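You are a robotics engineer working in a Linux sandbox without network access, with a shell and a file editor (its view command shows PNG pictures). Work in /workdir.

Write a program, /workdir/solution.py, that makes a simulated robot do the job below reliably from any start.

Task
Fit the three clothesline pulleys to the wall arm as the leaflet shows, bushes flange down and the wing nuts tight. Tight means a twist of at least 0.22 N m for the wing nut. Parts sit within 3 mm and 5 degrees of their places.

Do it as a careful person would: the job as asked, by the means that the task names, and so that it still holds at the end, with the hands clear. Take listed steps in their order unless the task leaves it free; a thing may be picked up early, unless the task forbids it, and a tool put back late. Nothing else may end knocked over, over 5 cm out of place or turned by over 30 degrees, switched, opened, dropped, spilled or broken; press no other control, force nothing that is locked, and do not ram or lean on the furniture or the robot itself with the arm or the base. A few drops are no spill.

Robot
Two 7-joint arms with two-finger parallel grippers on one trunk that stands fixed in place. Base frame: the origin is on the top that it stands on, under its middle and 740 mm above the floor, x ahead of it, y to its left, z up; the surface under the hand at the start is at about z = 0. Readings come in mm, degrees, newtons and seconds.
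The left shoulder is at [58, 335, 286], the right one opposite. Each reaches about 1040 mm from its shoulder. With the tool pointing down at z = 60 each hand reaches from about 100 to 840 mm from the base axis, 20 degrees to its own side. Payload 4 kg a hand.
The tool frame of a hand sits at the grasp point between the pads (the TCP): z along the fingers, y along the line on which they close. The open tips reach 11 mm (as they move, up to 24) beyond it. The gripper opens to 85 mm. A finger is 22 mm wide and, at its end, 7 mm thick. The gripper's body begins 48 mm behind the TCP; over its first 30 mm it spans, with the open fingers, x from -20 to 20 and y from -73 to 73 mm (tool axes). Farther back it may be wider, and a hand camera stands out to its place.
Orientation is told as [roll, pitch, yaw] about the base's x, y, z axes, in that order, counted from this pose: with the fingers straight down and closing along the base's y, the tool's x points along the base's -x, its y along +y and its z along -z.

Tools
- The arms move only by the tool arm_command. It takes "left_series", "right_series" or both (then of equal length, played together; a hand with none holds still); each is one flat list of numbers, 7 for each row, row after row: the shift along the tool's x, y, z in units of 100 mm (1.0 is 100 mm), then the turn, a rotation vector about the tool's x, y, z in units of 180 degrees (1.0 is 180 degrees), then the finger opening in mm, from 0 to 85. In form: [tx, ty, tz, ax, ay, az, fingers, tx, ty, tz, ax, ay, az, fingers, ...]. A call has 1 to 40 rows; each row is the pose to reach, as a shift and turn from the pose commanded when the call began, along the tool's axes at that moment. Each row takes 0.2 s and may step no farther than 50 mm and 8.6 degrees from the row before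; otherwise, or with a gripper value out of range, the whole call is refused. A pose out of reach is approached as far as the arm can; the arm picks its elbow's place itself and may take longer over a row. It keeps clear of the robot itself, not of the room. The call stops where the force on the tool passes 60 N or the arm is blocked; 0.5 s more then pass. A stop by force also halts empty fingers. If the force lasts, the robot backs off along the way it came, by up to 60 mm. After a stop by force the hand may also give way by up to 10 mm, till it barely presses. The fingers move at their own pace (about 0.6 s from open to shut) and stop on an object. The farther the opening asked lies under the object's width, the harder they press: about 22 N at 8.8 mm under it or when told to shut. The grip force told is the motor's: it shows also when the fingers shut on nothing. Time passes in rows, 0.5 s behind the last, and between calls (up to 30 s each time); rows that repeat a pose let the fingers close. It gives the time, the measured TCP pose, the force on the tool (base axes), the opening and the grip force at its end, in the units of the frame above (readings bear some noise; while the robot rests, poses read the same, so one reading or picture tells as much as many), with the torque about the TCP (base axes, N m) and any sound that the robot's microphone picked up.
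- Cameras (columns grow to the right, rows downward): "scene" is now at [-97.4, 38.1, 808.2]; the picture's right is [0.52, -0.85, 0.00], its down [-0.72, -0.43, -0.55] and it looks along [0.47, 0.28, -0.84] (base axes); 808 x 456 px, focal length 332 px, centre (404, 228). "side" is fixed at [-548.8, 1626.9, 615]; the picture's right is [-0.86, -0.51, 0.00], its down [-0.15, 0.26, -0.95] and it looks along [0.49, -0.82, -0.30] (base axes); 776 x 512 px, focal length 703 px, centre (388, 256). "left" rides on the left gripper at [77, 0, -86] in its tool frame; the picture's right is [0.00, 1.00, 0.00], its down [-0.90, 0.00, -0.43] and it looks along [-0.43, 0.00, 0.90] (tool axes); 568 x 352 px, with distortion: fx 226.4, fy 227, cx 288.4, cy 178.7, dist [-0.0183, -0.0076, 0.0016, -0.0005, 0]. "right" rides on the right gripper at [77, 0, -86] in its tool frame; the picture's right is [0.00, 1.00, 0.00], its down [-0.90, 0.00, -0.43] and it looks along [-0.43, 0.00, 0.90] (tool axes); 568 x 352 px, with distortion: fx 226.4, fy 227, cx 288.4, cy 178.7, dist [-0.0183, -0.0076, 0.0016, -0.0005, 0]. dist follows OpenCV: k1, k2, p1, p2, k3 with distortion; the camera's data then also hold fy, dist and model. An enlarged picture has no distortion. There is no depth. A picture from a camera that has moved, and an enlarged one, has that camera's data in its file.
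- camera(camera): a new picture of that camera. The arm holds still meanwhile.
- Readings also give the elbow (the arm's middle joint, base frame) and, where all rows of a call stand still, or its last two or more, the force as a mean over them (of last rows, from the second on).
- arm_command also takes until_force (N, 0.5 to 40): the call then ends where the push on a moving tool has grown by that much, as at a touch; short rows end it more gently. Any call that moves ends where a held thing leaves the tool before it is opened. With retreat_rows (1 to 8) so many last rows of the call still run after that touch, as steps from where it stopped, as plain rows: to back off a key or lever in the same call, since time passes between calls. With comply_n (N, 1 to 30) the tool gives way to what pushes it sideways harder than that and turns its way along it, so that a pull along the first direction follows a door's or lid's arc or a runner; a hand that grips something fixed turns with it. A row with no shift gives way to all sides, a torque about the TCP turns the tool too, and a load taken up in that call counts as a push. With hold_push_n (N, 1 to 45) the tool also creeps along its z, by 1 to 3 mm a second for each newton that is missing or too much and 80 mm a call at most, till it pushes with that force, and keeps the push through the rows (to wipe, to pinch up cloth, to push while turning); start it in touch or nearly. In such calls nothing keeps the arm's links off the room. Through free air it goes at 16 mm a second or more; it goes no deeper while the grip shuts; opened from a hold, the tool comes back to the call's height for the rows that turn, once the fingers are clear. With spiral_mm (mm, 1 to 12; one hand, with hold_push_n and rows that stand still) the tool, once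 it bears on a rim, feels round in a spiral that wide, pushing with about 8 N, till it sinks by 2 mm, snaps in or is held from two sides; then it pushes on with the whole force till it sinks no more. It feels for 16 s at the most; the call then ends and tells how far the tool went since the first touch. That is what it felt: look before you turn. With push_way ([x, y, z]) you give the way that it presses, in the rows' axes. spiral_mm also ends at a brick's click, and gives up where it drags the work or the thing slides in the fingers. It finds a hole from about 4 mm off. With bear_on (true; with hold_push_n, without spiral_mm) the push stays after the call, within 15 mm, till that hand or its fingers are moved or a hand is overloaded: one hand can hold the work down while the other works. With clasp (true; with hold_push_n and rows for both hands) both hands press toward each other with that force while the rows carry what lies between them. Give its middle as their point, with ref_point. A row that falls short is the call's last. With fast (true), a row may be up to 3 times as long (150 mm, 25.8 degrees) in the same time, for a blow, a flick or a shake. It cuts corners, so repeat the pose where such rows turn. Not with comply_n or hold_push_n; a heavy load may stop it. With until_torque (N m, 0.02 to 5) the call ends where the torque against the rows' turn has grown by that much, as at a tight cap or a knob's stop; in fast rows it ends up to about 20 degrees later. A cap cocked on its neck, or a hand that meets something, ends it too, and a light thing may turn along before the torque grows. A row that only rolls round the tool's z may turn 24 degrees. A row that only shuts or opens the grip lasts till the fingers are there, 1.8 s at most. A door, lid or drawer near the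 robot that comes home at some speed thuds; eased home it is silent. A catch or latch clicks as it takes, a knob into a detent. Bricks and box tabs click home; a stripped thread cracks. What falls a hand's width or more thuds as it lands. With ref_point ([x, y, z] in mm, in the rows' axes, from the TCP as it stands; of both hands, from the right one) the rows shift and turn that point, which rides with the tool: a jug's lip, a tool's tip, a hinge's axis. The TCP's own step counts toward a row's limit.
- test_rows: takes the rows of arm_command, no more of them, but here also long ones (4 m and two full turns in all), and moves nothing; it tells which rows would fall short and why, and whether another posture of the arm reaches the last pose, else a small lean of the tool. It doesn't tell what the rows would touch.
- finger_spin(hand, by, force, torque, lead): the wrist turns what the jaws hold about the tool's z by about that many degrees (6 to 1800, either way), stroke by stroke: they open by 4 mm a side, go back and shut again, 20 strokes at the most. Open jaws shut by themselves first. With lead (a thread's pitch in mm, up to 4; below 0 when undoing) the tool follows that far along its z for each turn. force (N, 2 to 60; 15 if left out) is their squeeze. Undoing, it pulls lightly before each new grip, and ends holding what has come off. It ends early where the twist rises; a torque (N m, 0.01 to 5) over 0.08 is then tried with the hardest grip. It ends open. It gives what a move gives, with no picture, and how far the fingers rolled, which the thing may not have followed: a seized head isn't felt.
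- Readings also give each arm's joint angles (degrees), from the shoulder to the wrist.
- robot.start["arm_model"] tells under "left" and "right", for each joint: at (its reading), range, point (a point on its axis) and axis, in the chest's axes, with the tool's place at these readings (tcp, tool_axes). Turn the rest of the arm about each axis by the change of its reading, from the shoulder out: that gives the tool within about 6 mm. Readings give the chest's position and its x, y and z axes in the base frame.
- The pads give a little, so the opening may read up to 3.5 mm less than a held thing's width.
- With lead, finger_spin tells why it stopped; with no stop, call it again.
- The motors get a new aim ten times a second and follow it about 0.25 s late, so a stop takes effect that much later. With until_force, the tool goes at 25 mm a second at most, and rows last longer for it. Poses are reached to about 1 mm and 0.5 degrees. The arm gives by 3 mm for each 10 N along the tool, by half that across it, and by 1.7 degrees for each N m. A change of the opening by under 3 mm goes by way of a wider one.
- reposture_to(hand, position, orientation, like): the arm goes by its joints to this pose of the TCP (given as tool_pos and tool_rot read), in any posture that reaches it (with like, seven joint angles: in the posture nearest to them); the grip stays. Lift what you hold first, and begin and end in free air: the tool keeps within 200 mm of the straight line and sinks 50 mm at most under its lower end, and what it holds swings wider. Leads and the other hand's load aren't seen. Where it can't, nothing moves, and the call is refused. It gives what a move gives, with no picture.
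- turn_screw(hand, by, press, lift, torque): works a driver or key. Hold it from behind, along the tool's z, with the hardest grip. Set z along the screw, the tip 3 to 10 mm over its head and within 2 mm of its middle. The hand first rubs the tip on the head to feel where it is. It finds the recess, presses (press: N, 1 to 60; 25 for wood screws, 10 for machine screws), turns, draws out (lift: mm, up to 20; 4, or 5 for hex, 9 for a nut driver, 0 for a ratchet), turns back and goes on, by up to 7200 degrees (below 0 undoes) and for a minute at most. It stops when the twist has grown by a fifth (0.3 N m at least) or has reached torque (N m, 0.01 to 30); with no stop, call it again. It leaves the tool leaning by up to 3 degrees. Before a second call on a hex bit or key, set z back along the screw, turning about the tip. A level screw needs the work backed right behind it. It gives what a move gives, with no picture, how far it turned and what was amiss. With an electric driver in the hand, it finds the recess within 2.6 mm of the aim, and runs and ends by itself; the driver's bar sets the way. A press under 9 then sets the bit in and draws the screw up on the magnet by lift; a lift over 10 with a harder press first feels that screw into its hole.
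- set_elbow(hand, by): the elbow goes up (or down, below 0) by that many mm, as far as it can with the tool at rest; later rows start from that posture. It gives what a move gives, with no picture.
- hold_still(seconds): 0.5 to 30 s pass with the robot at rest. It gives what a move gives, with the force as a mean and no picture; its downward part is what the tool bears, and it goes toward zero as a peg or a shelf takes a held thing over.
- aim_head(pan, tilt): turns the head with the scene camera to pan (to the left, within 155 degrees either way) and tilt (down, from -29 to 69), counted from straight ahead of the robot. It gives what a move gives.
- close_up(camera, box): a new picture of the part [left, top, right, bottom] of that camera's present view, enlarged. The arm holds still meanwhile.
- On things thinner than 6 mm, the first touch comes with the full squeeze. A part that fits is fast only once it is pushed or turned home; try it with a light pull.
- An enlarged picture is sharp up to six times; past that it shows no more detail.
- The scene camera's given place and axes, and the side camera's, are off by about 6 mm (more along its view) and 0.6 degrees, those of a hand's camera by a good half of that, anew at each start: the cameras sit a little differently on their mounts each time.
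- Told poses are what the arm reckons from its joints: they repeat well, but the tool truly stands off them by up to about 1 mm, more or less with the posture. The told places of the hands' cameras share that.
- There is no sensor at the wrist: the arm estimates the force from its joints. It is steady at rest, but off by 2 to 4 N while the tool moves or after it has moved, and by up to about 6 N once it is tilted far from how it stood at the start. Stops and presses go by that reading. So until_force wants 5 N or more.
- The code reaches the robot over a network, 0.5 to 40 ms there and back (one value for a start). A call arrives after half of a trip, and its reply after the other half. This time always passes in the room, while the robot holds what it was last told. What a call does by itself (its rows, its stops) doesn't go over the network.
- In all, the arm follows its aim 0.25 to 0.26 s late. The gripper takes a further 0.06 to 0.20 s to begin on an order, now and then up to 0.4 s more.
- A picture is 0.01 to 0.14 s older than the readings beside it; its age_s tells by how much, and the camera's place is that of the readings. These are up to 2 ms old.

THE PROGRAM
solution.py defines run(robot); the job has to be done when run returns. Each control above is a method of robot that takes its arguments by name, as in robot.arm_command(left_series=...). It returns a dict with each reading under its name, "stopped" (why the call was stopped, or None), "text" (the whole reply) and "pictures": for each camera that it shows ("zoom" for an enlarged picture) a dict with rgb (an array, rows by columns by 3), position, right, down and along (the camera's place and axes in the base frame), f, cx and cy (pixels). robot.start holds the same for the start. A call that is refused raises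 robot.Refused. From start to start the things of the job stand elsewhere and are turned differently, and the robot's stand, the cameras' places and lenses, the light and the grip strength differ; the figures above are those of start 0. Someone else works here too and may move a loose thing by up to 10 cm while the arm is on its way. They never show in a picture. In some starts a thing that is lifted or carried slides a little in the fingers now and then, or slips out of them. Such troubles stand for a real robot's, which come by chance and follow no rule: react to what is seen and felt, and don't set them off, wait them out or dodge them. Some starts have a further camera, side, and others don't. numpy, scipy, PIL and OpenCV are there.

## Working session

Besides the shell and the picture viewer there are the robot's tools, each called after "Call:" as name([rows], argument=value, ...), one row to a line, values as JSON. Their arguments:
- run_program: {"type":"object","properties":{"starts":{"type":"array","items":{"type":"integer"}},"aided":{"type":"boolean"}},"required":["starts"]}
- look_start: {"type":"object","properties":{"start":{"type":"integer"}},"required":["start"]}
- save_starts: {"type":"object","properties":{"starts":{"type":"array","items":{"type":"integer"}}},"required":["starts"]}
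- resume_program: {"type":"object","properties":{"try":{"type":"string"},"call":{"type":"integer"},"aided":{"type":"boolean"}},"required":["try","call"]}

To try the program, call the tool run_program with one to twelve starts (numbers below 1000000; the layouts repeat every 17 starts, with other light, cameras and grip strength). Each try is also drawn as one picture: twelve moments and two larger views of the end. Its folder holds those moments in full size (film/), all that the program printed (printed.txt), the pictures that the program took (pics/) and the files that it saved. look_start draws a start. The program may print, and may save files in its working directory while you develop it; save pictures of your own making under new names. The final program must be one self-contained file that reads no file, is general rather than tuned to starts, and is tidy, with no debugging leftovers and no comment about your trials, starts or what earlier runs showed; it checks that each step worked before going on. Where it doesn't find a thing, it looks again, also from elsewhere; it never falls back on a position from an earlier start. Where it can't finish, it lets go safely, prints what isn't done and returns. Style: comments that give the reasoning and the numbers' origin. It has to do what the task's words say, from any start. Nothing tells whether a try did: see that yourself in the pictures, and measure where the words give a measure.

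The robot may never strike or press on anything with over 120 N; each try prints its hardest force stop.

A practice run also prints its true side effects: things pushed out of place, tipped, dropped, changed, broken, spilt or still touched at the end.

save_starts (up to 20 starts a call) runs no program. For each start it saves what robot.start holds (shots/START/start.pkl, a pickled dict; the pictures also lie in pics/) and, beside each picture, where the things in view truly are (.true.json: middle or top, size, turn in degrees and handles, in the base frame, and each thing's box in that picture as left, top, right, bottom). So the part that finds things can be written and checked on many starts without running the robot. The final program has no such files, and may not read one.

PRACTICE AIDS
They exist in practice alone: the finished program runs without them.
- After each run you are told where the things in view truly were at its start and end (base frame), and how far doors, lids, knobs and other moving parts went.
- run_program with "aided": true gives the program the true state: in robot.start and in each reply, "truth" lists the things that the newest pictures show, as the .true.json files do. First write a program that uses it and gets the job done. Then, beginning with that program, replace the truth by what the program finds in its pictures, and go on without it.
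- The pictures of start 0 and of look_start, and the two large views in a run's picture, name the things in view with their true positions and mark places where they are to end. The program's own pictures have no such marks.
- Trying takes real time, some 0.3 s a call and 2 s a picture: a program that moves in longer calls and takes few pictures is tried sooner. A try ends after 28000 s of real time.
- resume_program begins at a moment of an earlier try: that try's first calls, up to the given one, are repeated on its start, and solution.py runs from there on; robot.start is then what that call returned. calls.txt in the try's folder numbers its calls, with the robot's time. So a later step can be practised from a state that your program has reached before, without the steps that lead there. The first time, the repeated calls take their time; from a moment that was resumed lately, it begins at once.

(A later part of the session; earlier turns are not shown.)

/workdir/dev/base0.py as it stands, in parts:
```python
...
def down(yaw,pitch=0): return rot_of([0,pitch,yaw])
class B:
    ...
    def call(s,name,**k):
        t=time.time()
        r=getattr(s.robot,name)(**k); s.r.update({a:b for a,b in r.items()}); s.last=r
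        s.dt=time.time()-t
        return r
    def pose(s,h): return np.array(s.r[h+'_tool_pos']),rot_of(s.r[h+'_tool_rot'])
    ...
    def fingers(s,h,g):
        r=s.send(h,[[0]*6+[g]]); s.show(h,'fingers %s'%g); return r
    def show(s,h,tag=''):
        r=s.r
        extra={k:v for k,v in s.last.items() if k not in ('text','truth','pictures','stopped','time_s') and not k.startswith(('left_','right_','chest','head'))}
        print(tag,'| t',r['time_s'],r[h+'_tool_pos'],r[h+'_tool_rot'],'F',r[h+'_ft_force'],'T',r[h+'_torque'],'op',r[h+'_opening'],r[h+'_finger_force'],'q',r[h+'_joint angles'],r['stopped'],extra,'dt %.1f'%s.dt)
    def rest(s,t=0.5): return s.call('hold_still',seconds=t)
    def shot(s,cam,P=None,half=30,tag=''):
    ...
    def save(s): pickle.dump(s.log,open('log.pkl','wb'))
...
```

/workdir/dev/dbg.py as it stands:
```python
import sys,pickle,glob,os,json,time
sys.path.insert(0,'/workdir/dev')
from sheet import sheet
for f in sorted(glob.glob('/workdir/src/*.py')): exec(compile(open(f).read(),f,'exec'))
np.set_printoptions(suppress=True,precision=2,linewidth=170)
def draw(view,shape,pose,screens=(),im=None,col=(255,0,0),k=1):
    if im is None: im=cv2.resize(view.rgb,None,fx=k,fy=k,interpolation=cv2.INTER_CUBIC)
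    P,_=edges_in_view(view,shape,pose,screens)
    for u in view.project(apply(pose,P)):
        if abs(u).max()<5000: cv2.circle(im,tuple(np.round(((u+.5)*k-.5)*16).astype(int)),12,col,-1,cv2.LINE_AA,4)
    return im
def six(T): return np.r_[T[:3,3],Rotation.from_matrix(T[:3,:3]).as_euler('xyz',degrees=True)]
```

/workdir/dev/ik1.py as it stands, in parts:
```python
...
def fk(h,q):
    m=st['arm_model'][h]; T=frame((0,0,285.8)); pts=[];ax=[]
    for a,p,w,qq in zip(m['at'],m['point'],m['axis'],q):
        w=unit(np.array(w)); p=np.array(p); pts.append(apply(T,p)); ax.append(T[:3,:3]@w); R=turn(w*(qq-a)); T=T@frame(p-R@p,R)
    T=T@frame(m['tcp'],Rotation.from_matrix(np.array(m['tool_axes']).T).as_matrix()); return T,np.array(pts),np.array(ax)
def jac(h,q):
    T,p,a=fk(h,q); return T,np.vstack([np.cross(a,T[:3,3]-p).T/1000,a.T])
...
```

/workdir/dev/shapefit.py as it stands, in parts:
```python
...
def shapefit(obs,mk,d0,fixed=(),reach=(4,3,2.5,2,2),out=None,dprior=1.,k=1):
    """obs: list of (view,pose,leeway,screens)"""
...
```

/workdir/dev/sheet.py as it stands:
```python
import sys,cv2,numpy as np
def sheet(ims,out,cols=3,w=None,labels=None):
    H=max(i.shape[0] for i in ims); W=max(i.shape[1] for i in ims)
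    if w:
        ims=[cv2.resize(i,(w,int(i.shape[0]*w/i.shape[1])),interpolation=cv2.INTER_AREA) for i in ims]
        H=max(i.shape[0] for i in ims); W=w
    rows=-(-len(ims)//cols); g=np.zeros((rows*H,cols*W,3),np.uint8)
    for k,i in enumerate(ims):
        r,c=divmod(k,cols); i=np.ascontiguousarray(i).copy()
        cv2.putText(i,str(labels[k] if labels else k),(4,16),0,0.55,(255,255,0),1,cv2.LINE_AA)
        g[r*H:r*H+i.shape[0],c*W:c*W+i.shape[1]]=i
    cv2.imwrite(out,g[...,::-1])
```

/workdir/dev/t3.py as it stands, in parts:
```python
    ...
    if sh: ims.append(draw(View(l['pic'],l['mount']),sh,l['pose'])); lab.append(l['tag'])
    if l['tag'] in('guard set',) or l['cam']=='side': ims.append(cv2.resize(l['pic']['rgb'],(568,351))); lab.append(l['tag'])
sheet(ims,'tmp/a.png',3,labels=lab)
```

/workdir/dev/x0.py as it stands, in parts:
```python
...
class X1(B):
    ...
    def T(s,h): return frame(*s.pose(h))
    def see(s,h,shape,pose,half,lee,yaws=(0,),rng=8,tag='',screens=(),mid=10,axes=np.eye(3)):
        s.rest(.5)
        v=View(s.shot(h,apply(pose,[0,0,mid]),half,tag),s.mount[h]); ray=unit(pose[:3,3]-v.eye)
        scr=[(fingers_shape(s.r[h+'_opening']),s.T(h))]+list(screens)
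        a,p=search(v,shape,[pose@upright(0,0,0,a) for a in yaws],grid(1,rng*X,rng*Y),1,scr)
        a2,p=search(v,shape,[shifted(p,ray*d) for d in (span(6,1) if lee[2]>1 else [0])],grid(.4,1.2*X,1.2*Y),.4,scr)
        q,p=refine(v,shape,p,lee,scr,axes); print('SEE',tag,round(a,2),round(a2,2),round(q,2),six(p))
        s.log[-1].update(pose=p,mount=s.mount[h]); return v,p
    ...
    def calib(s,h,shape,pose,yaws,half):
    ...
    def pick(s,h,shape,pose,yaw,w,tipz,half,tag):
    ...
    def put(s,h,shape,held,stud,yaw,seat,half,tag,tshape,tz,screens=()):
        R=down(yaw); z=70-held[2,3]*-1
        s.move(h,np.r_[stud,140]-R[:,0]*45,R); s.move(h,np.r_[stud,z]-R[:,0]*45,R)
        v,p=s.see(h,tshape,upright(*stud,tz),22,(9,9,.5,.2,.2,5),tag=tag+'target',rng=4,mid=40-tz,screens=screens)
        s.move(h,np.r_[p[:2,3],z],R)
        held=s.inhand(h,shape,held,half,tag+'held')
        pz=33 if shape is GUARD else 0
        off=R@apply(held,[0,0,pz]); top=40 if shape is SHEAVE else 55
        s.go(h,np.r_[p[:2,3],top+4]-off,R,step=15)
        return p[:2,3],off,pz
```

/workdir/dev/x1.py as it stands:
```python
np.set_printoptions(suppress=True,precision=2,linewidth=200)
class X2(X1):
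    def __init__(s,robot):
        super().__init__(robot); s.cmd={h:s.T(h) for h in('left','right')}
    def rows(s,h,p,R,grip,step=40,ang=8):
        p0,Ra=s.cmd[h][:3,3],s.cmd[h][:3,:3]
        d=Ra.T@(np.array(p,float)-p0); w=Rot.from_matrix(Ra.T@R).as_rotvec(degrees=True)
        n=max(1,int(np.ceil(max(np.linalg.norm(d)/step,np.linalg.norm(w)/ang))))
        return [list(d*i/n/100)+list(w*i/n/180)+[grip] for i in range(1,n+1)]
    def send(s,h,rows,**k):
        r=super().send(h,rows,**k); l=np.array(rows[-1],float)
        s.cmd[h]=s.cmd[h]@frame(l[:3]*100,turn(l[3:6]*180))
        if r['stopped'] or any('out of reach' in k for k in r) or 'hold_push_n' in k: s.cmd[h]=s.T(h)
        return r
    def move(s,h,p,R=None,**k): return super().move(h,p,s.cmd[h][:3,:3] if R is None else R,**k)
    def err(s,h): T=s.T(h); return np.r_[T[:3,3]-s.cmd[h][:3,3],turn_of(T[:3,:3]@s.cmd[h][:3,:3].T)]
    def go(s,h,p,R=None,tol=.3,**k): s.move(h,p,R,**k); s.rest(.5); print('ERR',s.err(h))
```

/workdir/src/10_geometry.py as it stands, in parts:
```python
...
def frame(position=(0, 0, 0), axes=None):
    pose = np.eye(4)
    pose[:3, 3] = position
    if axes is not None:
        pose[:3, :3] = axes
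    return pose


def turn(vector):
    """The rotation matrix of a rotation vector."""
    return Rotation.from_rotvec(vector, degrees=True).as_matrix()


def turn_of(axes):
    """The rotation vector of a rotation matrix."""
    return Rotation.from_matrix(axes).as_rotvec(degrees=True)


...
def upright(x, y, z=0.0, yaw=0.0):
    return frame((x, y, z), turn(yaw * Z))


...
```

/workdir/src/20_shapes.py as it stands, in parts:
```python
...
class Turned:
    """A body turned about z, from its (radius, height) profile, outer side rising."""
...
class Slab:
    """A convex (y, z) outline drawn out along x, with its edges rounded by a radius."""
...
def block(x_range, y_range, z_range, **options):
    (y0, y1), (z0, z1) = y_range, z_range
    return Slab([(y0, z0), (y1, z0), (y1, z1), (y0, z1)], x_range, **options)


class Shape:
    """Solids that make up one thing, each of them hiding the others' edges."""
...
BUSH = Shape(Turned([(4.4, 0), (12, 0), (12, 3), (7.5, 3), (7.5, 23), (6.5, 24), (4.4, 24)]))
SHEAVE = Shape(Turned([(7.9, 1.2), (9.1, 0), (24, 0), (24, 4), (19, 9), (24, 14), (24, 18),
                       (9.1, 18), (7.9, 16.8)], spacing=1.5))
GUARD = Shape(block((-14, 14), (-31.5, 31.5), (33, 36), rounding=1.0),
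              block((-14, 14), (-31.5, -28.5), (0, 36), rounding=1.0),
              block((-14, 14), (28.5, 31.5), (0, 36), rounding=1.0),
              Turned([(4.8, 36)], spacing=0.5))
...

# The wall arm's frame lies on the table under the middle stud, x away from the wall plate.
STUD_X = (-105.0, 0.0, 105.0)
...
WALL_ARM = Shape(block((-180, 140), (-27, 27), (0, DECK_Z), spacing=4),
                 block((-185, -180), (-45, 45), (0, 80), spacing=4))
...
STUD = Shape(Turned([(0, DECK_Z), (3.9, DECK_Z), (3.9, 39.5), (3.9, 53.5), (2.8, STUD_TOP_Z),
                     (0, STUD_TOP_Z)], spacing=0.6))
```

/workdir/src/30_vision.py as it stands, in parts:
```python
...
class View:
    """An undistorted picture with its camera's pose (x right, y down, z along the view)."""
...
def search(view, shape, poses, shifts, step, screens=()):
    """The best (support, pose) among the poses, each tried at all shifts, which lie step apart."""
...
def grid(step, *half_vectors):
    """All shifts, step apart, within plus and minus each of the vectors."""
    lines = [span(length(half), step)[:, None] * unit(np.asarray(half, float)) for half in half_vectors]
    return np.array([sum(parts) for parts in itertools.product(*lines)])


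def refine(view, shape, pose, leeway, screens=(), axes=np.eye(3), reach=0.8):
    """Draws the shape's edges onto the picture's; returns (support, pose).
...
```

View /workdir/start0/pics/000_scene.png

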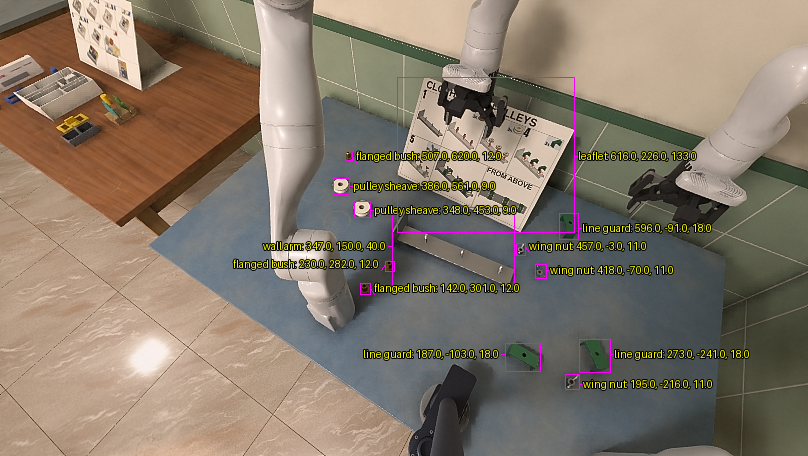

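```bash
cd /workdir; cat > dev/t5.py <<'E'
exec(open('/workdir/dev/dbg.py').read()); exec(open('dev/shapefit.py').read())
L=pickle.load(open('runs/006_start0/log.pkl','rb'))
def guard(d):
    a,t,w,r=d['a'],d['t'],d['w'],d['r']; H=d['H']
    return Shape(block((-w,w),(-a+1,a-1),(H-d['tt'],H),rounding=r),block((-w,w),(-a,-a+t),(0,H),rounding=d['r2']),block((-w,w),(a-t,a),(0,H),rounding=d['r2']),Turned([(d['b'],H-d['c'])],spacing=.5),Turned([(d['b'],H-d['tt']+d['c'])],spacing=.5),bore=d['b'])
d=dict(a=31.5,t=3.5,tt=4.2,w=14,r=.6,r2=1.0,b=4.7,c=.0,H=36)
obs=[]
for l in L[5:]:
    v=View(l['pic'],l['mount']); s,p=search(v,guard(d),[upright(187,-103,0,-.5)],grid(.3,3*X,3*Y),.3); obs.append((v,p,(9,9,.5,.1,.1,3),()))
for fx in (['r','r2','c'],['r','r2','c','H']):
  d2,c,ps=shapefit(obs,guard,d,fixed=fx); print(np.array([six(p) for p in ps]))
ims=[]
for i in (1,3):
    v=obs[i][0]; im=draw(v,guard(d2),ps[i]); ims+=[v.rgb,im]
sheet(ims,'tmp/a.png',2); print(ims[0].shape)
E
python3 dev/t5.py
```

```text
{'a': 31.17, 't': 3.53, 'tt': 5.2, 'w': 13.95, 'b': 4.84, 'H': 35.64} median miss 0.415
[[ 186.18 -104.52    0.1    -0.1    -0.08    0.42]
 [ 186.16 -104.7     0.11   -0.1    -0.07    0.34]
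 [ 186.   -104.6     0.27   -0.02   -0.03    0.15]
 [ 185.78 -103.31   -1.05    0.06   -0.01    0.33]
 [ 186.11 -104.69    0.56   -0.06    0.09    0.25]]
{'a': 31.09, 't': 3.47, 'tt': 5.21, 'w': 13.91, 'b': 4.83} median miss 0.432
[[ 186.   -104.52    0.03   -0.09   -0.09    0.42]
 [ 185.9  -104.69    0.05   -0.09   -0.07    0.34]
 [ 185.92 -104.65    0.22   -0.02   -0.03    0.14]
 [ 185.78 -103.6    -1.05    0.07   -0.01    0.33]
 [ 186.29 -104.7     0.46   -0.06    0.1     0.27]]
(351, 568, 3)
```

View /workdir/tmp/a.png

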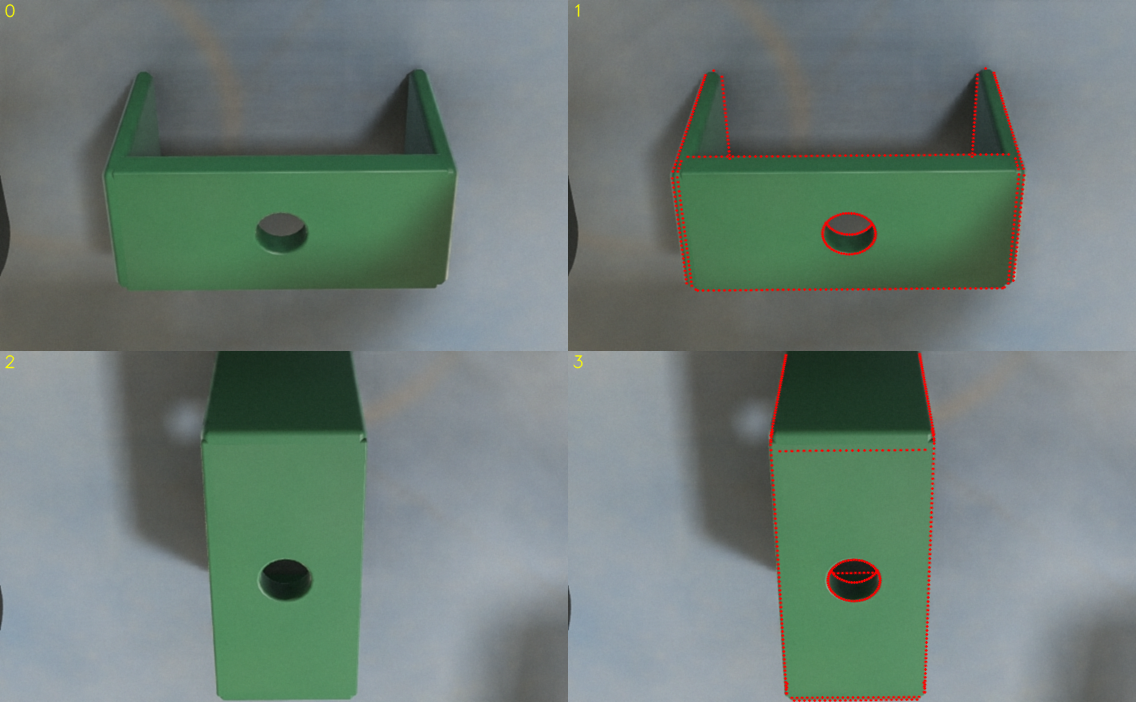

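```bash
cd /workdir; cat > dev/t5.py <<'E'
exec(open('/workdir/dev/dbg.py').read()); exec(open('dev/shapefit.py').read())
L=pickle.load(open('runs/006_start0/log.pkl','rb'))
def guard(d):
    a,t,w=d['a'],d['t'],d['w']; H=d['H']; A=d['A']; W=d['W']
    return Shape(block((-w,w),(-a,a),(H-d['tt'],H)),block((-W,W),(-A,-t),(d['z'],H-2),rounding=d['r2']),block((-W,W),(t,A),(d['z'],H-2),rounding=d['r2']),Turned([(d['b'],H)],spacing=.4),Turned([(d['b2'],H-d['tt'])],spacing=.4),bore=d['b2'])
d=dict(a=31.2,A=31.5,t=28,tt=5,w=14,W=14,r2=1.0,b=4.8,b2=4.7,H=36,z=0)
obs=[]
for l in L[5:]:
    v=View(l['pic'],l['mount']); s,p=search(v,guard(d),[upright(187,-103,0,-.5)],grid(.3,3*X,3*Y),.3); obs.append((v,p,(9,9,.5,.1,.1,3),()))
for fx in (['r2','z'],['r2','z','H'],['r2','z','H','tt','w','W','A']):
  d2,c,ps=shapefit(obs,guard,d,fixed=fx); print(np.array([six(p) for p in ps]))
for (v,p,_,_) in obs:
    q,p=refine(v,guard(d2),p,(9,9,9,.2,.2,5)); print(round(q,2),six(p))
ims=[]
for i in (0,2,3,4):
    v=obs[i][0]; im=draw(v,guard(d2),ps[i]); ims+=[im]
sheet(ims,'tmp/a.png',2); print(ims[0].shape)
E
python3 dev/t5.py
```

```text
{'a': 31.08, 'A': 31.25, 't': 27.65, 'tt': 4.61, 'w': 13.94, 'W': 13.66, 'b': 4.78, 'b2': 4.82, 'H': 35.51} median miss 0.344
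[[ 186.19 -104.52   -0.15   -0.11   -0.05    0.37]
 [ 186.24 -104.69   -0.16   -0.1    -0.06    0.34]
 [ 185.93 -104.55    0.17    0.03    0.06    0.28]
 [ 185.87 -104.08   -0.17    0.01    0.02    0.28]
 [ 186.01 -104.71    0.23   -0.04   -0.08    0.23]]
{'a': 30.97, 'A': 31.17, 't': 27.65, 'tt': 4.61, 'w': 13.88, 'W': 13.58, 'b': 4.76, 'b2': 4.79} median miss 0.351
[[ 185.93 -104.51   -0.23   -0.11   -0.07    0.36]
 [ 185.9  -104.68   -0.26   -0.1    -0.08    0.34]
 [ 185.79 -104.61    0.22    0.04    0.06    0.28]
 [ 185.87 -104.55   -0.13   -0.01    0.02    0.28]
 [ 186.28 -104.7     0.11   -0.04   -0.08    0.22]]
{'a': 31.38, 't': 27.92, 'b': 4.82, 'b2': 4.98} median miss 0.432
[[ 186.98 -104.53   -1.68   -0.1    -0.07    0.35]
 [ 187.24 -104.7    -1.68   -0.1    -0.06    0.36]
 [ 186.19 -104.38   -1.07   -0.02   -0.03    0.16]
 [ 185.73 -104.18   -0.57    0.02    0.02   -0.33]
 [ 185.21 -104.72   -1.2    -0.05   -0.06    0.28]]
0.8 [ 187.07 -104.57   -1.73   -0.22   -0.21    0.26]
0.8 [ 187.34 -104.74   -1.74   -0.2    -0.16    0.28]
0.73 [ 186.26 -104.35   -1.36    0.01   -0.05    0.18]
0.63 [ 185.75 -103.57   -1.27    0.02    0.05   -0.16]
0.83 [ 185.23 -104.74   -1.25   -0.1    -0.14    0.32]
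(351, 568, 3)
```

```bash
cd /workdir; python3 - <<'E'
s=open('src/20_shapes.py').read()
a=s.index('GUARD = Shape'); b=s.index("# The wall arm's frame")
s=s[:a]+'''GUARD = Shape(block((-13.9, 13.9), (-31, 31), (31.4, 36)),
              block((-13.6, 13.6), (-31.2, -27.7), (0, 34), rounding=1.0),
              block((-13.6, 13.6), (27.7, 31.2), (0, 34), rounding=1.0),
              Turned([(4.77, 36)], spacing=0.4), Turned([(4.77, 31.4)], spacing=0.4), bore=4.77)
WING = [(6, 10.9), (7, 3), (12.7, 3.6), (20.4, 13.9), (19.9, 17.9), (18.6, 21.3), (12.2, 21.1)]
NUT = Shape(Turned([(4.3, 0), (9.55, 0), (7.86, 11), (4.3, 11)], spacing=0.6),
            Slab(WING, (-2, 2), rounding=0.7),
            Slab([(-y, z) for y, z in WING], (-2, 2), rounding=0.7))

'''+s[b:]
open('src/20_shapes.py','w').write(s)
E
sed -i 's/pz=33 if shape is GUARD/pz=31.4 if shape is GUARD/' dev/x0.py
cat > dev/e5.py <<'E'
def run(robot):
    b=X2(robot); h='right'; stud=np.array([348.2,125.9])
    b.move(h,[418,-70,140],down(-39))
    b.calib(h,NUT,upright(418,-70,0,-39),(-39,-129,-219),26)
    b.move(h,[400,-70,140],down(-100))
    held=b.pick(h,GUARD,upright(187,-103,0,0),0,63,12,42,'guard')
    st,off,pz=b.put(h,GUARD,held,stud,-85,7,45,'guard',STUD,0,screens=[(SHEAVE,upright(*stud,19)),(BUSH,upright(*stud,16))])
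    b.move(h,np.r_[st,38]-off,step=5,until_force=8); b.rest(); b.show(h,'rest'); print('part z',b.pose(h)[0]+off)
    b.fingers(h,80); b.move(h,np.r_[st,110]); b.see(h,GUARD,upright(*st,8.5,-85),42,(9,9,2,1,1,5),rng=3,tag='guard set',mid=25,screens=[(SHEAVE,upright(*stud,19)),(WALL_ARM,upright(*stud,0,-85))])
    held=b.pick(h,NUT,upright(418,-70,0,-39),-39,41,8,26,'nut')
    st,off,pz=b.put(h,NUT,held,stud,-20,43,28,'nut',STUD,0,screens=[(GUARD,upright(*stud,8.5,-85))])
    print('st',st,'off',off,b.mount)
    b.move(h,np.r_[st,45]-off,step=2,until_force=6); b.rest(); b.show(h,'rest'); print('part z',b.pose(h)[0]+off)
    b.shot(h,np.r_[st,60],30,'nut on'); b.shot('side',np.r_[st,60],50,'nut on')
    b.save()
E
cat src/[123]0*.py dev/base0.py dev/x0.py dev/x1.py dev/e5.py > solution.py
```

```text
(no output)
```

Call:
resume_program(try="004_start0", call=75)

```text
start 0: the program ran to its end; ended at 143 s after 58 calls; force stops 0; side effects: polea nut2 is still touched; picture: runs/007_start0/film.png
truly, at the start (base frame, mm): wall arm middle [347.0, 150.0, 40.0], turned -85.0 degrees; flanged bush middle [230.0, 282.0, 12.0], turned 63.0 degrees; pulley sheave middle [348.0, 453.0, 9.0], turned -9.0 degrees; line guard middle [187.0, -103.0, 18.0], turned 0.0 degrees; flanged bush middle [142.0, 301.0, 12.0], turned 128.0 degrees; pulley sheave middle [193.0, 619.0, 9.0], turned 165.0 degrees; line guard middle [596.0, -91.0, 18.0], turned -62.0 degrees; flanged bush middle [507.0, 620.0, 12.0], turned 145.0 degrees; pulley sheave middle [386.0, 561.0, 9.0], turned -45.0 degrees; line guard middle [273.0, -241.0, 18.0], turned 129.0 degrees; wing nut middle [195.0, -216.0, 11.0], turned 161.0 degrees; wing nut middle [457.0, -3.0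, 11.0], turned 179.0 degrees; wing nut middle [418.0, -70.0, 11.0], turned -129.0 degrees; leaflet middle [616.0, 226.0, 133.0], turned -91.0 degrees
truly, at the end (base frame, mm): wall arm middle [347.0, 150.0, 40.0], turned -85.0 degrees; flanged bush middle [230.0, 282.0, 12.0], turned 63.0 degrees; pulley sheave middle [350.0, 128.0, 28.0], turned -10.0 degrees; line guard middle [349.0, 128.0, 27.0], turned -84.0 degrees; flanged bush middle [142.0, 301.0, 12.0], turned 128.0 degrees; pulley sheave middle [193.0, 619.0, 9.0], turned 165.0 degrees; line guard middle [596.0, -91.0, 18.0], turned -62.0 degrees; flanged bush middle [349.0, 128.0, 28.0], turned 119.0 degrees; pulley sheave middle [386.0, 561.0, 9.0], turned -45.0 degrees; line guard middle [273.0, -241.0, 18.0], turned 129.0 degrees; wing nut middle [195.0, -216.0, 11.0], turned 161.0 degrees; wing nut middle [457.0, -3.0, 11.0], turned 179.0 degrees; wing nut middle [349.0, 128.0, 63.0], turned -109.0 degrees; leaflet middle [616.0, 226.0, 133.0], turned -91.0 degrees
 21.9 q [27.6, 29.6, -12.1, 101.4, 7.9, 49.7, 97.0] None {"right joints allow a turn about the tool's z of": [340.0, -130.0]} dt 2.4
move [390.5 110.5 140. ] | t 133.9 [390.0, 111.5, 139.5] [0.1, -0.2, -20.2] F [1.0, -1.2, -1.1] T [0.2, 0.15, -0.02] op 40.5 21.7 q [44.5, 42.3, -15.8, 77.8, 12.2, 61.4, 97.6] None {"right joints allow a turn about the tool's z of": [320.0, -110.0]} dt 2.2
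move [390.5 110.5 100.5] | t 134.6 [390.5, 111.1, 100.6] [0.2, -0.2, -19.8] F [1.9, 0.0, -1.2] T [-0.1, 0.23, -0.07] op 40.5 21.3 q [44.4, 45.1, -15.6, 80.5, 13.4, 56.0, 97.1] None {"right joints allow a turn about the tool's z of": [320.0, -110.0]} dt 1.0
SEE nuttarget 0.7 0.68 0.64 [348.85 128.01   0.37   0.31  -0.2    6.58]
move [348.9 128.  100.5] | t 136.7 [349.2, 127.8, 101.0] [0.2, -0.1, -19.9] F [1.3, 0.2, -0.8] T [-0.08, 0.11, -0.06] op 40.5 21.7 q [48.7, 44.1, -15.7, 82.6, 13.4, 54.9, 92.2] None {"right joints allow a turn about the tool's z of": [320.0, -110.0]} dt 1.6
SEE nutheld 0.66 0.72 0.74 [348.16 128.32  70.57   0.39   0.47 -19.33]
held [   0.46   -0.09   30.23 -179.71   -0.47  179.43]
move [349.3 127.9  89.2] | t 138.6 [349.6, 128.2, 89.4] [0.2, 0.0, -19.9] F [0.1, -0.4, -1.2] T [-0.15, 0.07, -0.09] op 40.5 22.3 q [48.6, 45.1, -15.6, 83.1, 13.7, 53.5, 92.1] None {"right joints allow a turn about the tool's z of": [320.0, -110.0]} dt 1.3
ERR [ 0.19  0.07  0.37  0.19 -0.07  0.1 ]
st [348.85 128.01] off [ -0.46   0.08 -30.23] {'left': array([[1., 0., 0., 0.],
       [0., 1., 0., 0.],
       [0., 0., 1., 0.],
       [0., 0., 0., 1.]]), 'right': array([[ 1.  ,  0.  ,  0.  ,  2.6 ],
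       [-0.  ,  1.  ,  0.  ,  1.68],
       [-0.  , -0.  ,  1.  ,  3.73],
       [ 0.  ,  0.  ,  0.  ,  1.  ]])}
move [349.3 127.9  75.2] | t 141.4 [349.2, 127.5, 82.8] [0.1, 0.0, -20.0] F [0.5, -0.5, -0.2] T [-0.03, -0.04, -0.09] op 40.5 21.7 q [49.4, 45.4, -14.3, 83.5, 12.8, 52.5, 92.6] stopped in row 6 (right hand): the force on the tool changed by as much as was asked; the commanded pose now lies on the row's line, as far along as the tool got {"right joints allow a turn about the tool's z of": [320.0, -110.0], 'stopped in row 6 (right hand)': "the force on the tool changed by as much as was asked; the commanded pose now lies on the row's line, as far along as the tool got"} dt 2.7
rest | t 142.4 [349.2, 127.5, 82.8] [0.1, 0.0, -20.0] F [0.4, 0.0, -0.2] T [-0.08, -0.05, -0.1] op 40.5 22.0 q [49.4, 45.4, -14.3, 83.5, 12.8, 52.5, 92.7] None {} dt 1.7
part z [348.74 127.58  52.57]
```

```bash
cd /workdir; tail -5 runs/007_start0/calls.txt | cut -c1-200; grep -E "SEE|held|CAL|part z" runs/007_start0/printed.txt | cut -c1-150
cat > dev/e6.py <<'E'
def run(robot):
    b=X2(robot); h='right'
    def roll(a,step=24,**k):
        n=int(np.ceil(abs(a)/step)); g=b.grip[h]
        b.send(h,[[0,0,0,0,0,a*i/n/180,g] for i in range(1,n+1)],**k); b.show(h,'roll %s'%a)
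    b.grip[h]=0
    b.move(h,b.cmd[h][:3,3]-1.2*Z)
    for i in range(3): roll(90,until_torque=.15)
    b.rest(); b.show(h,'rest')
    b.fingers(h,55); roll(-360); 
    b.shot(h,[349,128,60],30,'nut'); b.shot('side',[349,128,60],50,'nut on')
    roll(180)
    b.save()
E
cat src/[123]0*.py dev/base0.py dev/x0.py dev/x1.py dev/e6.py > solution.py
```

```text
129 141.4 s arm_command
130 142.4 s hold_still
131 142.5 s close_up
132 142.5 s camera
133 142.5 s close_up
SEE cal 0.63 0.66 0.69 [413.81 -70.02   2.43   0.08  -0.6  -39.64]
SEE cal 0.58 0.69 0.7 [417.59 -65.72   2.86  -0.38   0.05 -39.44]
SEE cal 0.71 0.74 0.76 [421.87 -70.     2.66  -0.08   0.62 -39.61]
CAL [  2.6    1.68   3.73  -0.     0.01  -0.   417.78 -69.94] [ 0.11 -0.   -0.21 -0.12  0.13  0.21  0.   -0.12  0.01]
SEE guard 0.78 0.72 0.78 [ 186.59 -103.28   -0.23    0.03   -0.26   -0.52]
held [   0.12    0.17   30.23 -179.87    0.06  179.92]
SEE guardtarget 0.71 0.64 0.59 [349.53 127.74   0.26   0.1   -0.13   2.68]
SEE guardheld 0.74 0.72 0.73 [348.86 127.93  70.06   0.19  -0.22 -84.9 ]
held [   0.23   -0.42   30.14 -179.81    0.12 -179.8 ]
part z [348.85 128.25  40.26]
SEE guard set 0.64 0.63 0.63 [349.29 127.58   8.85   0.23  -0.42 -84.81]
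SEE nut 0.64 0.67 0.69 [417.74 -70.11  -0.06   0.06  -0.27 -39.69]
held [ -0.26  -0.06  30.46 179.96   0.17 179.99]
SEE nuttarget 0.7 0.68 0.64 [348.85 128.01   0.37   0.31  -0.2    6.58]
SEE nutheld 0.66 0.72 0.74 [348.16 128.32  70.57   0.39   0.47 -19.33]
held [   0.46   -0.09   30.23 -179.71   -0.47  179.43]
part z [348.74 127.58  52.57]
```

Call:
resume_program(try="007_start0", call=130)

```text
start 0: the program ran to its end; ended at 160 s after 11 calls; force stops 0; side effects: none; picture: runs/008_start0/film.png
truly, at the start (base frame, mm): wall arm middle [347.0, 150.0, 40.0], turned -85.0 degrees; flanged bush middle [230.0, 282.0, 12.0], turned 63.0 degrees; pulley sheave middle [348.0, 453.0, 9.0], turned -9.0 degrees; line guard middle [187.0, -103.0, 18.0], turned 0.0 degrees; flanged bush middle [142.0, 301.0, 12.0], turned 128.0 degrees; pulley sheave middle [193.0, 619.0, 9.0], turned 165.0 degrees; line guard middle [596.0, -91.0, 18.0], turned -62.0 degrees; flanged bush middle [507.0, 620.0, 12.0], turned 145.0 degrees; pulley sheave middle [386.0, 561.0, 9.0], turned -45.0 degrees; line guard middle [273.0, -241.0, 18.0], turned 129.0 degrees; wing nut middle [195.0, -216.0, 11.0], turned 161.0 degrees; wing nut middle [457.0, -3.0, 11.0], turned 179.0 degrees; wing nut middle [418.0, -70.0, 11.0], turned -129.0 degrees; leaflet middle [616.0, 226.0, 133.0], turned -91.0 degrees
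truly, at the end (base frame, mm): wall arm middle [347.0, 150.0, 40.0], turned -85.0 degrees; flanged bush middle [230.0, 282.0, 12.0], turned 63.0 degrees; pulley sheave middle [350.0, 128.0, 28.0], turned -10.0 degrees; line guard middle [349.0, 128.0, 27.0], turned -84.0 degrees; flanged bush middle [142.0, 301.0, 12.0], turned 128.0 degrees; pulley sheave middle [193.0, 619.0, 9.0], turned 165.0 degrees; line guard middle [596.0, -91.0, 18.0], turned -62.0 degrees; flanged bush middle [349.0, 128.0, 28.0], turned 119.0 degrees; pulley sheave middle [386.0, 561.0, 9.0], turned -45.0 degrees; line guard middle [273.0, -241.0, 18.0], turned 129.0 degrees; wing nut middle [195.0, -216.0, 11.0], turned 161.0 degrees; wing nut middle [457.0, -3.0, 11.0], turned 179.0 degrees; wing nut middle [349.0, 128.0, 62.0], turned -19.0 degrees; leaflet middle [616.0, 226.0, 133.0], turned -91.0 degrees
move [349.3 127.4  81.7] | t 143.2 [349.3, 127.5, 82.9] [0.0, 0.0, -20.0] F [-0.6, -3.4, 2.8] T [-0.04, -0.02, -0.06] op 40.5 21.8 q [49.4, 45.5, -14.3, 83.4, 12.8, 52.7, 92.6] None {"right joints allow a turn about the tool's z of": [320.0, -110.0]} dt 1.1
roll 90 | t 144.8 [349.1, 127.5, 82.5] [-0.2, 0.2, -110.1] F [-1.2, -3.6, 2.6] T [0.02, 0.17, -0.04] op 40.5 21.8 q [84.9, 52.8, 51.3, 85.3, -44.4, 63.5, 45.6] None {"right joints allow a turn about the tool's z of": [230.0, -200.0]} dt 2.8
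roll 90 | t 147.6 [349.2, 127.6, 81.7] [-0.1, 0.0, 160.2] F [-0.2, -2.9, -0.3] T [-0.08, 0.1, 0.08] op 40.5 21.5 q [92.2, 63.1, 72.3, 85.7, -61.1, 76.3, -34.2] None {"right joints allow a turn about the tool's z of": [140.0, -290.0]} dt 4.5
roll 90 | t 149.7 [349.3, 127.8, 81.4] [0.0, 0.2, 70.2] F [-0.6, 0.5, -0.6] T [-0.19, 0.05, -0.07] op 40.5 21.8 q [94.2, 70.9, 84.5, 85.3, -70.3, 86.4, -120.3] None {"right joints allow a turn about the tool's z of": [50.0, -360.0]} dt 4.8
rest | t 150.7 [349.3, 127.8, 81.4] [-0.1, 0.2, 70.3] F [-0.1, 0.3, -0.4] T [-0.07, 0.03, -0.1] op 40.5 21.8 q [94.2, 70.9, 84.4, 85.3, -70.3, 86.3, -120.2] None {} dt 1.2
fingers 55 | t 151.8 [349.3, 127.8, 81.4] [0.0, 0.2, 69.8] F [-0.3, -0.3, 0.4] T [0.03, 0.06, -0.09] op 55.7 0.1 q [94.2, 70.9, 84.5, 85.3, -70.3, 86.4, -120.7] None {"right joints allow a turn about the tool's z of": [50.0, -360.0]} dt 1.5
roll -360 | t 157.4 [349.6, 128.3, 81.4] [0.2, -0.2, 69.9] F [0.5, 0.1, -0.7] T [0.09, 0.02, -0.03] op 55.3 0.1 q [25.4, 66.8, -72.0, 82.3, 63.8, 76.6, 149.0] None {"right joints allow a turn about the tool's z of": [360.0, -30.0]} dt 5.2
roll 180 | t 160.3 [348.6, 128.8, 82.0] [-0.2, 0.1, -110.2] F [-0.6, -0.3, 0.7] T [-0.06, -0.13, -0.05] op 55.3 0.1 q [86.5, 54.5, 55.1, 85.1, -47.4, 65.6, 47.2] None {"right joints allow a turn about the tool's z of": [230.0, -200.0]} dt 2.4
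```

```bash
cd /workdir; tail -2 runs/008_start0/calls.txt | cut -c1-200
cat > dev/e7.py <<'E'
def run(robot):
    b=X2(robot); h='right'
    for by in (60,180,720):
        r=b.call('finger_spin',hand=h,by=by,force=15,torque=.3,lead=1.25); b.show(h,'spin %s'%by); print(r['text'][-400:])
        b.shot(h,[349,128,60],30,'nut')
    b.save()
E
cat src/[123]0*.py dev/base0.py dev/x0.py dev/x1.py dev/e7.py > solution.py
```

```text
140 157.4 s close_up
141 160.3 s arm_command
```

Call:
resume_program(try="008_start0", call=141)

```text
start 0: the program ran to its end; ended at 246 s after 6 calls; force stops 0; side effects: none; picture: runs/009_start0/film.png
truly, at the start (base frame, mm): wall arm middle [347.0, 150.0, 40.0], turned -85.0 degrees; flanged bush middle [230.0, 282.0, 12.0], turned 63.0 degrees; pulley sheave middle [348.0, 453.0, 9.0], turned -9.0 degrees; line guard middle [187.0, -103.0, 18.0], turned 0.0 degrees; flanged bush middle [142.0, 301.0, 12.0], turned 128.0 degrees; pulley sheave middle [193.0, 619.0, 9.0], turned 165.0 degrees; line guard middle [596.0, -91.0, 18.0], turned -62.0 degrees; flanged bush middle [507.0, 620.0, 12.0], turned 145.0 degrees; pulley sheave middle [386.0, 561.0, 9.0], turned -45.0 degrees; line guard middle [273.0, -241.0, 18.0], turned 129.0 degrees; wing nut middle [195.0, -216.0, 11.0], turned 161.0 degrees; wing nut middle [457.0, -3.0, 11.0], turned 179.0 degrees; wing nut middle [418.0, -70.0, 11.0], turned -129.0 degrees; leaflet middle [616.0, 226.0, 133.0], turned -91.0 degrees
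truly, at the end (base frame, mm): wall arm middle [347.0, 151.0, 40.0], turned -85.0 degrees; flanged bush middle [230.0, 282.0, 12.0], turned 63.0 degrees; pulley sheave middle [350.0, 129.0, 28.0], turned -10.0 degrees; line guard middle [349.0, 129.0, 27.0], turned -84.0 degrees; flanged bush middle [142.0, 301.0, 12.0], turned 128.0 degrees; pulley sheave middle [193.0, 619.0, 9.0], turned 165.0 degrees; line guard middle [596.0, -91.0, 18.0], turned -62.0 degrees; pulley sheave middle [386.0, 561.0, 9.0], turned -45.0 degrees; line guard middle [273.0, -241.0, 18.0], turned 129.0 degrees; wing nut middle [195.0, -216.0, 11.0], turned 161.0 degrees; wing nut middle [457.0, -3.0, 11.0], turned 179.0 degrees; wing nut middle [349.0, 128.0, 59.0], turned 100.0 degrees; leaflet middle [616.0, 226.0, 133.0], turned -91.0 degrees
spin 60 | t 166.6 [349.1, 128.1, 81.5] [-0.1, 0.0, -170.1] F [0.4, -2.1, -1.0] T [0.23, 0.05, -0.09] op 60.4 0.1 q [83.6, 51.8, 48.3, 85.1, -41.8, 62.0, -16.3] None {'fingers rolled': 60.0, 'strokes': 1} dt 7.4
force: [0.4, -2.1, -1.0]
right_mean force: [0.97, -1.28, -1.53]
right_torque: [0.23, 0.05, -0.09]
right_opening: 60.4
right_finger_force: 0.1
right_joint angles: [83.6, 51.8, 48.3, 85.1, -41.8, 62.0, -16.3]
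right_elbow: [104.8, 0.9, 542.1]
chest position: [-0.0, -0.0, 285.8]
chest axes: [[1.0, 0.0, 0.0], [0.0, 1.0, 0.0], [0.0, 0.0, 1.0]]
head pan, tilt: [31.3, 56.9]
fingers rolled: 60.0
strokes: 1
spin 180 | t 185.5 [349.2, 128.0, 80.5] [-0.1, 0.0, -170.1] F [0.2, -1.1, -0.6] T [0.09, 0.05, -0.03] op 60.4 0.1 q [75.4, 47.2, 31.5, 84.8, -27.7, 55.7, -26.5] None {'fingers rolled': 180.0, 'strokes': 3} dt 23.2
ce: [0.2, -1.1, -0.6]
right_mean force: [0.66, -0.61, -0.35]
right_torque: [0.09, 0.05, -0.03]
right_opening: 60.4
right_finger_force: 0.1
right_joint angles: [75.4, 47.2, 31.5, 84.8, -27.7, 55.7, -26.5]
right_elbow: [145.0, -30.9, 568.9]
chest position: [-0.0, -0.0, 285.8]
chest axes: [[1.0, 0.0, 0.0], [0.0, 1.0, 0.0], [0.0, 0.0, 1.0]]
head pan, tilt: [31.3, 56.9]
fingers rolled: 180.0
strokes: 3
spin 720 | t 245.6 [349.1, 128.1, 78.3] [-0.8, 0.3, -170.2] F [0.7, 0.1, -1.0] T [-0.08, 0.17, 0.01] op 60.4 0.1 q [62.6, 44.4, 8.8, 85.2, -8.4, 50.3, -41.1] None {'fingers rolled': 720.0, 'strokes': 6} dt 78.5
t_force: [0.7, 0.1, -1.0]
right_mean force: [0.4, 0.13, -0.74]
right_torque: [-0.08, 0.17, 0.01]
right_opening: 60.4
right_finger_force: 0.1
right_joint angles: [62.6, 44.4, 8.8, 85.2, -8.4, 50.3, -41.1]
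right_elbow: [201.1, -71.1, 586.0]
chest position: [-0.0, -0.0, 285.8]
chest axes: [[1.0, 0.0, 0.0], [0.0, 1.0, 0.0], [0.0, 0.0, 1.0]]
head pan, tilt: [31.3, 56.9]
fingers rolled: 720.0
strokes: 6
```

```bash
cd /workdir; cat > dev/ik2.py <<'E'
__name__='x'
exec(open('/workdir/dev/ik1.py').read())
def roll(h,q0,a,n=60):
    T0=fk(h,q0)[0]; q=np.array(q0,float)
    for i in list(range(1,n+1))+[n,n]:
        G=T0@frame(axes=turn(Z*a*i/n)); T,J=jac(h,q)
        e=np.r_[(G[:3,3]-T[:3,3])/1000,np.radians(turn_of(G[:3,:3]@T[:3,:3].T))]
        q=q+np.degrees(np.linalg.pinv(J)@e)
    return q.round(1)
print(roll('right',[49.4, 45.5, -14.3, 83.4, 12.8, 52.7, 92.6],90),[84.9, 52.8, 51.3, 85.3, -44.4, 63.5, 45.6])
print(roll('right',[84.9, 52.8, 51.3, 85.3, -44.4, 63.5, 45.6],90),[92.2, 63.1, 72.3, 85.7, -61.1, 76.3, -34.2])
print(roll('right',[92.2, 63.1, 72.3, 85.7, -61.1, 76.3, -34.2],90),[94.2, 70.9, 84.5, 85.3, -70.3, 86.4, -120.3])
print(roll('right',[94.2, 70.9, 84.5, 85.3, -70.3, 86.4, -120.7],-360),[25.4, 66.8, -72.0, 82.3, 63.8, 76.6, 149.0])
print(roll('right',[86.5, 54.5, 55.1, 85.1, -47.4, 65.6, 47.2],60),[83.6, 51.8, 48.3, 85.1, -41.8, 62.0, -16.3])
for h in('left','right'): print(st['arm_model'][h])
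E
python3 dev/ik2.py; tail -3 runs/009_start0/calls.txt
```

```text
[63.  44.4  9.4 84.1 -8.3 52.2 18.9] [84.9, 52.8, 51.3, 85.3, -44.4, 63.5, 45.6]
[ 91.1  60.8  68.4  85.6 -58.1  73.6 -35.9] [92.2, 63.1, 72.3, 85.7, -61.1, 76.3, -34.2]
[  94.2   70.1   83.4   85.8  -69.8   85.3 -120.3] [94.2, 70.9, 84.5, 85.3, -70.3, 86.4, -120.3]
[ 67.1  45.   16.6  84.1 -14.5  53.2 203.3] [25.4, 66.8, -72.0, 82.3, 63.8, 76.6, 149.0]
[ 90.5  59.9  66.4  85.3 -56.5  72.4  -7.3] [83.6, 51.8, 48.3, 85.1, -41.8, 62.0, -16.3]
{'at': [-26.52, 34.24, -69.68, 81.36, 32.0, 85.91, 138.07], 'range': [[-175.0, 175.0], [-126.0, 126.0], [-175.0, 175.0], [2.0, 145.0], [-175.0, 175.0], [-117.0, 117.0], [-175.0, 175.0]], 'point': [[60.0, 330.0, -128.3], [57.6, 334.8, 0.0], [160.7, 393.4, 174.0], [263.2, 442.0, 351.2], [414.7, 299.2, 340.2], [493.4, 228.6, 332.9], [493.7, 228.4, 165.5]], 'axis': [[0.0, 0.0, -1.0], [-0.4465, 0.8948, 0.0], [0.5035, 0.2512, 0.8267], [0.5386, 0.6569, -0.5277], [0.7436, -0.6651, -0.069], [0.6667, 0.7453, 0.0011], [0.0025, -0.0007, -1.0]], 'slides': [False, False, False, False, False, False, False], 'tcp': [494.0, 228.3, 23.4], 'tool_axes': [[-1.0, -0.0019, -0.0025], [-0.0019, 1.0, -0.0007], [0.0025, -0.0007, -1.0]]}
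{'at': [-14.97, 32.3, -51.23, 85.11, 25.62, 74.78, 141.38], 'range': [[-175.0, 175.0], [-126.0, 126.0], [-175.0, 175.0], [2.0, 145.0], [-175.0, 175.0], [-117.0, 117.0], [-175.0, 175.0]], 'point': [[60.0, -330.0, -128.3], [58.6, -335.2, 0.0], [165.6, -370.4, 177.9], [271.1, -394.5, 358.3], [425.3, -263.9, 306.6], [505.1, -200.0, 278.9], [505.2, -199.8, 111.4]], 'axis': [[0.0, 0.0, 1.0], [0.2583, 0.9661, 0.0], [-0.5162, 0.138, -0.8453], [-0.475, 0.7751, 0.4166], [-0.7541, -0.6025, 0.2612], [-0.6244, 0.7811, -0.0008], [-0.0016, -0.0002, 1.0]], 'slides': [False, False, False, False, False, False, False], 'tcp': [505.5, -199.8, -30.6], 'tool_axes': [[-1.0, -0.0003, -0.0016], [-0.0003, 1.0, 0.0002], [0.0016, 0.0002, -1.0]]}
145 185.5 s close_up
146 245.6 s finger_spin
147 245.6 s close_up
```

```bash
cd /workdir; cat > dev/e8.py <<'E'
def run(robot):
    b=X2(robot); h='right'
    def roll(a,step=24,**k):
        n=int(np.ceil(abs(a)/step)); g=b.grip[h]
        b.send(h,[[0,0,0,0,0,a*i/n/180,g] for i in range(1,n+1)],**k); b.show(h,'roll %s'%a)
    b.move(h,[349,128.2,78.3],down(-170),grip=52)
    for k,step in enumerate((12,15,18,12,12,12,12)):
        roll(-180,step); b.fingers(h,0); b.move(h,b.cmd[h][:3,3]-.625*Z); roll(180,step,until_torque=.15)
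        if b.r['stopped']: break
        b.fingers(h,52)
    b.rest(); b.show(h,'rest')
    for i in range(8):
        roll(4,2); b.rest(); b.show(h,'rest')
        if abs(b.r[h+'_torque'][2])>.45: break
    b.fingers(h,55); b.rest(); b.show(h,'rest')
    b.shot(h,[349,128,60],30,'nut')
    b.save()
E
cat src/[123]0*.py dev/base0.py dev/x0.py dev/x1.py dev/e8.py > solution.py
```

```text
(no output)
```

Call:
resume_program(try="009_start0", call=146)

```text
start 0: the program ran to its end; ended at 324 s after 50 calls; force stops 0; side effects: none; picture: runs/010_start0/film.png
truly, at the start (base frame, mm): wall arm middle [347.0, 150.0, 40.0], turned -85.0 degrees; flanged bush middle [230.0, 282.0, 12.0], turned 63.0 degrees; pulley sheave middle [348.0, 453.0, 9.0], turned -9.0 degrees; line guard middle [187.0, -103.0, 18.0], turned 0.0 degrees; flanged bush middle [142.0, 301.0, 12.0], turned 128.0 degrees; pulley sheave middle [193.0, 619.0, 9.0], turned 165.0 degrees; line guard middle [596.0, -91.0, 18.0], turned -62.0 degrees; flanged bush middle [507.0, 620.0, 12.0], turned 145.0 degrees; pulley sheave middle [386.0, 561.0, 9.0], turned -45.0 degrees; line guard middle [273.0, -241.0, 18.0], turned 129.0 degrees; wing nut middle [195.0, -216.0, 11.0], turned 161.0 degrees; wing nut middle [457.0, -3.0, 11.0], turned 179.0 degrees; wing nut middle [418.0, -70.0, 11.0], turned -129.0 degrees; leaflet middle [616.0, 226.0, 133.0], turned -91.0 degrees
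truly, at the end (base frame, mm): wall arm middle [346.0, 151.0, 40.0], turned -87.0 degrees; flanged bush middle [230.0, 282.0, 12.0], turned 63.0 degrees; pulley sheave middle [349.0, 129.0, 28.0], turned -11.0 degrees; line guard middle [348.0, 129.0, 27.0], turned -86.0 degrees; flanged bush middle [142.0, 301.0, 12.0], turned 128.0 degrees; pulley sheave middle [193.0, 619.0, 9.0], turned 165.0 degrees; line guard middle [596.0, -91.0, 18.0], turned -62.0 degrees; pulley sheave middle [386.0, 561.0, 9.0], turned -45.0 degrees; line guard middle [273.0, -241.0, 18.0], turned 129.0 degrees; wing nut middle [195.0, -216.0, 11.0], turned 161.0 degrees; wing nut middle [457.0, -3.0, 11.0], turned 179.0 degrees; wing nut middle [348.0, 129.0, 56.0], turned -127.0 degrees; leaflet middle [616.0, 226.0, 133.0], turned -91.0 degrees
 51.1, 44.3, 85.6, -39.4, 59.6, 107.2] None {} dt 1.8
roll 4 | t 312.8 [348.6, 127.8, 74.9] [0.1, 0.3, -49.2] F [2.1, -0.7, -0.5] T [-0.04, 0.37, 0.1] op 40.5 21.8 q [82.1, 51.3, 45.0, 85.6, -40.0, 59.9, 103.5] None {"right joints allow a turn about the tool's z of": [290.0, -140.0]} dt 1.9
rest | t 313.8 [348.6, 127.8, 74.9] [0.1, 0.3, -49.2] F [1.9, -0.3, -0.8] T [-0.07, 0.37, 0.05] op 40.5 22.2 q [82.1, 51.3, 45.0, 85.6, -40.0, 59.9, 103.5] None {} dt 1.5
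roll 4 | t 314.7 [348.6, 127.7, 75.2] [0.0, 0.3, -53.2] F [0.8, -0.4, -0.7] T [-0.09, 0.22, -0.06] op 40.1 21.9 q [82.4, 51.5, 45.7, 85.6, -40.5, 60.2, 99.9] None {"right joints allow a turn about the tool's z of": [290.0, -150.0]} dt 1.8
rest | t 315.7 [348.6, 127.7, 75.2] [0.0, 0.3, -53.2] F [1.0, -0.2, -0.7] T [-0.12, 0.26, -0.08] op 40.1 21.8 q [82.4, 51.4, 45.7, 85.6, -40.5, 60.2, 99.9] None {} dt 1.6
roll 4 | t 317.4 [348.7, 127.5, 75.4] [0.0, 0.3, -57.5] F [1.7, -3.8, 1.4] T [0.14, 0.33, -0.13] op 39.1 22.1 q [82.8, 51.7, 46.5, 85.6, -41.1, 60.6, 95.9] None {"right joints allow a turn about the tool's z of": [290.0, -150.0]} dt 2.9
rest | t 318.4 [348.7, 127.5, 75.4] [0.0, 0.3, -57.5] F [1.5, -3.5, 1.5] T [0.1, 0.3, -0.13] op 39.1 22.0 q [82.8, 51.7, 46.5, 85.6, -41.1, 60.6, 95.9] None {} dt 1.9
roll 4 | t 319.4 [348.0, 128.3, 75.4] [0.1, 0.3, -61.3] F [0.6, -2.0, 2.1] T [0.04, 0.2, -0.16] op 38.8 21.1 q [83.3, 51.9, 47.1, 85.7, -41.6, 60.7, 92.4] None {"right joints allow a turn about the tool's z of": [280.0, -160.0]} dt 1.7
rest | t 320.4 [348.0, 128.3, 75.4] [0.1, 0.3, -61.3] F [0.9, -2.2, 2.9] T [0.09, 0.22, -0.16] op 38.4 22.0 q [83.3, 51.9, 47.1, 85.7, -41.6, 60.7, 92.4] None {} dt 1.7
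roll 4 | t 321.3 [348.1, 128.1, 75.2] [0.1, 0.3, -65.6] F [-0.3, -1.1, 2.5] T [-0.1, 0.09, -0.09] op 37.6 21.6 q [83.6, 52.2, 47.8, 85.7, -42.3, 61.0, 88.6] None {"right joints allow a turn about the tool's z of": [280.0, -160.0]} dt 1.8
rest | t 322.3 [348.1, 128.1, 75.2] [0.1, 0.3, -65.6] F [-0.6, -0.8, 3.0] T [-0.11, 0.06, -0.11] op 37.6 21.9 q [83.6, 52.2, 47.9, 85.7, -42.3, 61.0, 88.6] None {} dt 2.1
fingers 55 | t 323.2 [348.9, 128.4, 74.4] [0.1, 0.2, -65.1] F [0.5, -0.5, -0.1] T [-0.1, 0.13, 0.02] op 55.3 0.0 q [83.4, 52.2, 47.7, 85.6, -42.2, 61.0, 89.0] None {"right joints allow a turn about the tool's z of": [280.0, -160.0]} dt 1.4
rest | t 324.2 [348.9, 128.5, 74.7] [0.1, 0.3, -65.1] F [0.7, 0.2, -0.8] T [-0.18, 0.13, -0.01] op 55.3 0.1 q [83.4, 52.2, 47.7, 85.6, -42.2, 60.9, 89.0] None {} dt 0.9
```

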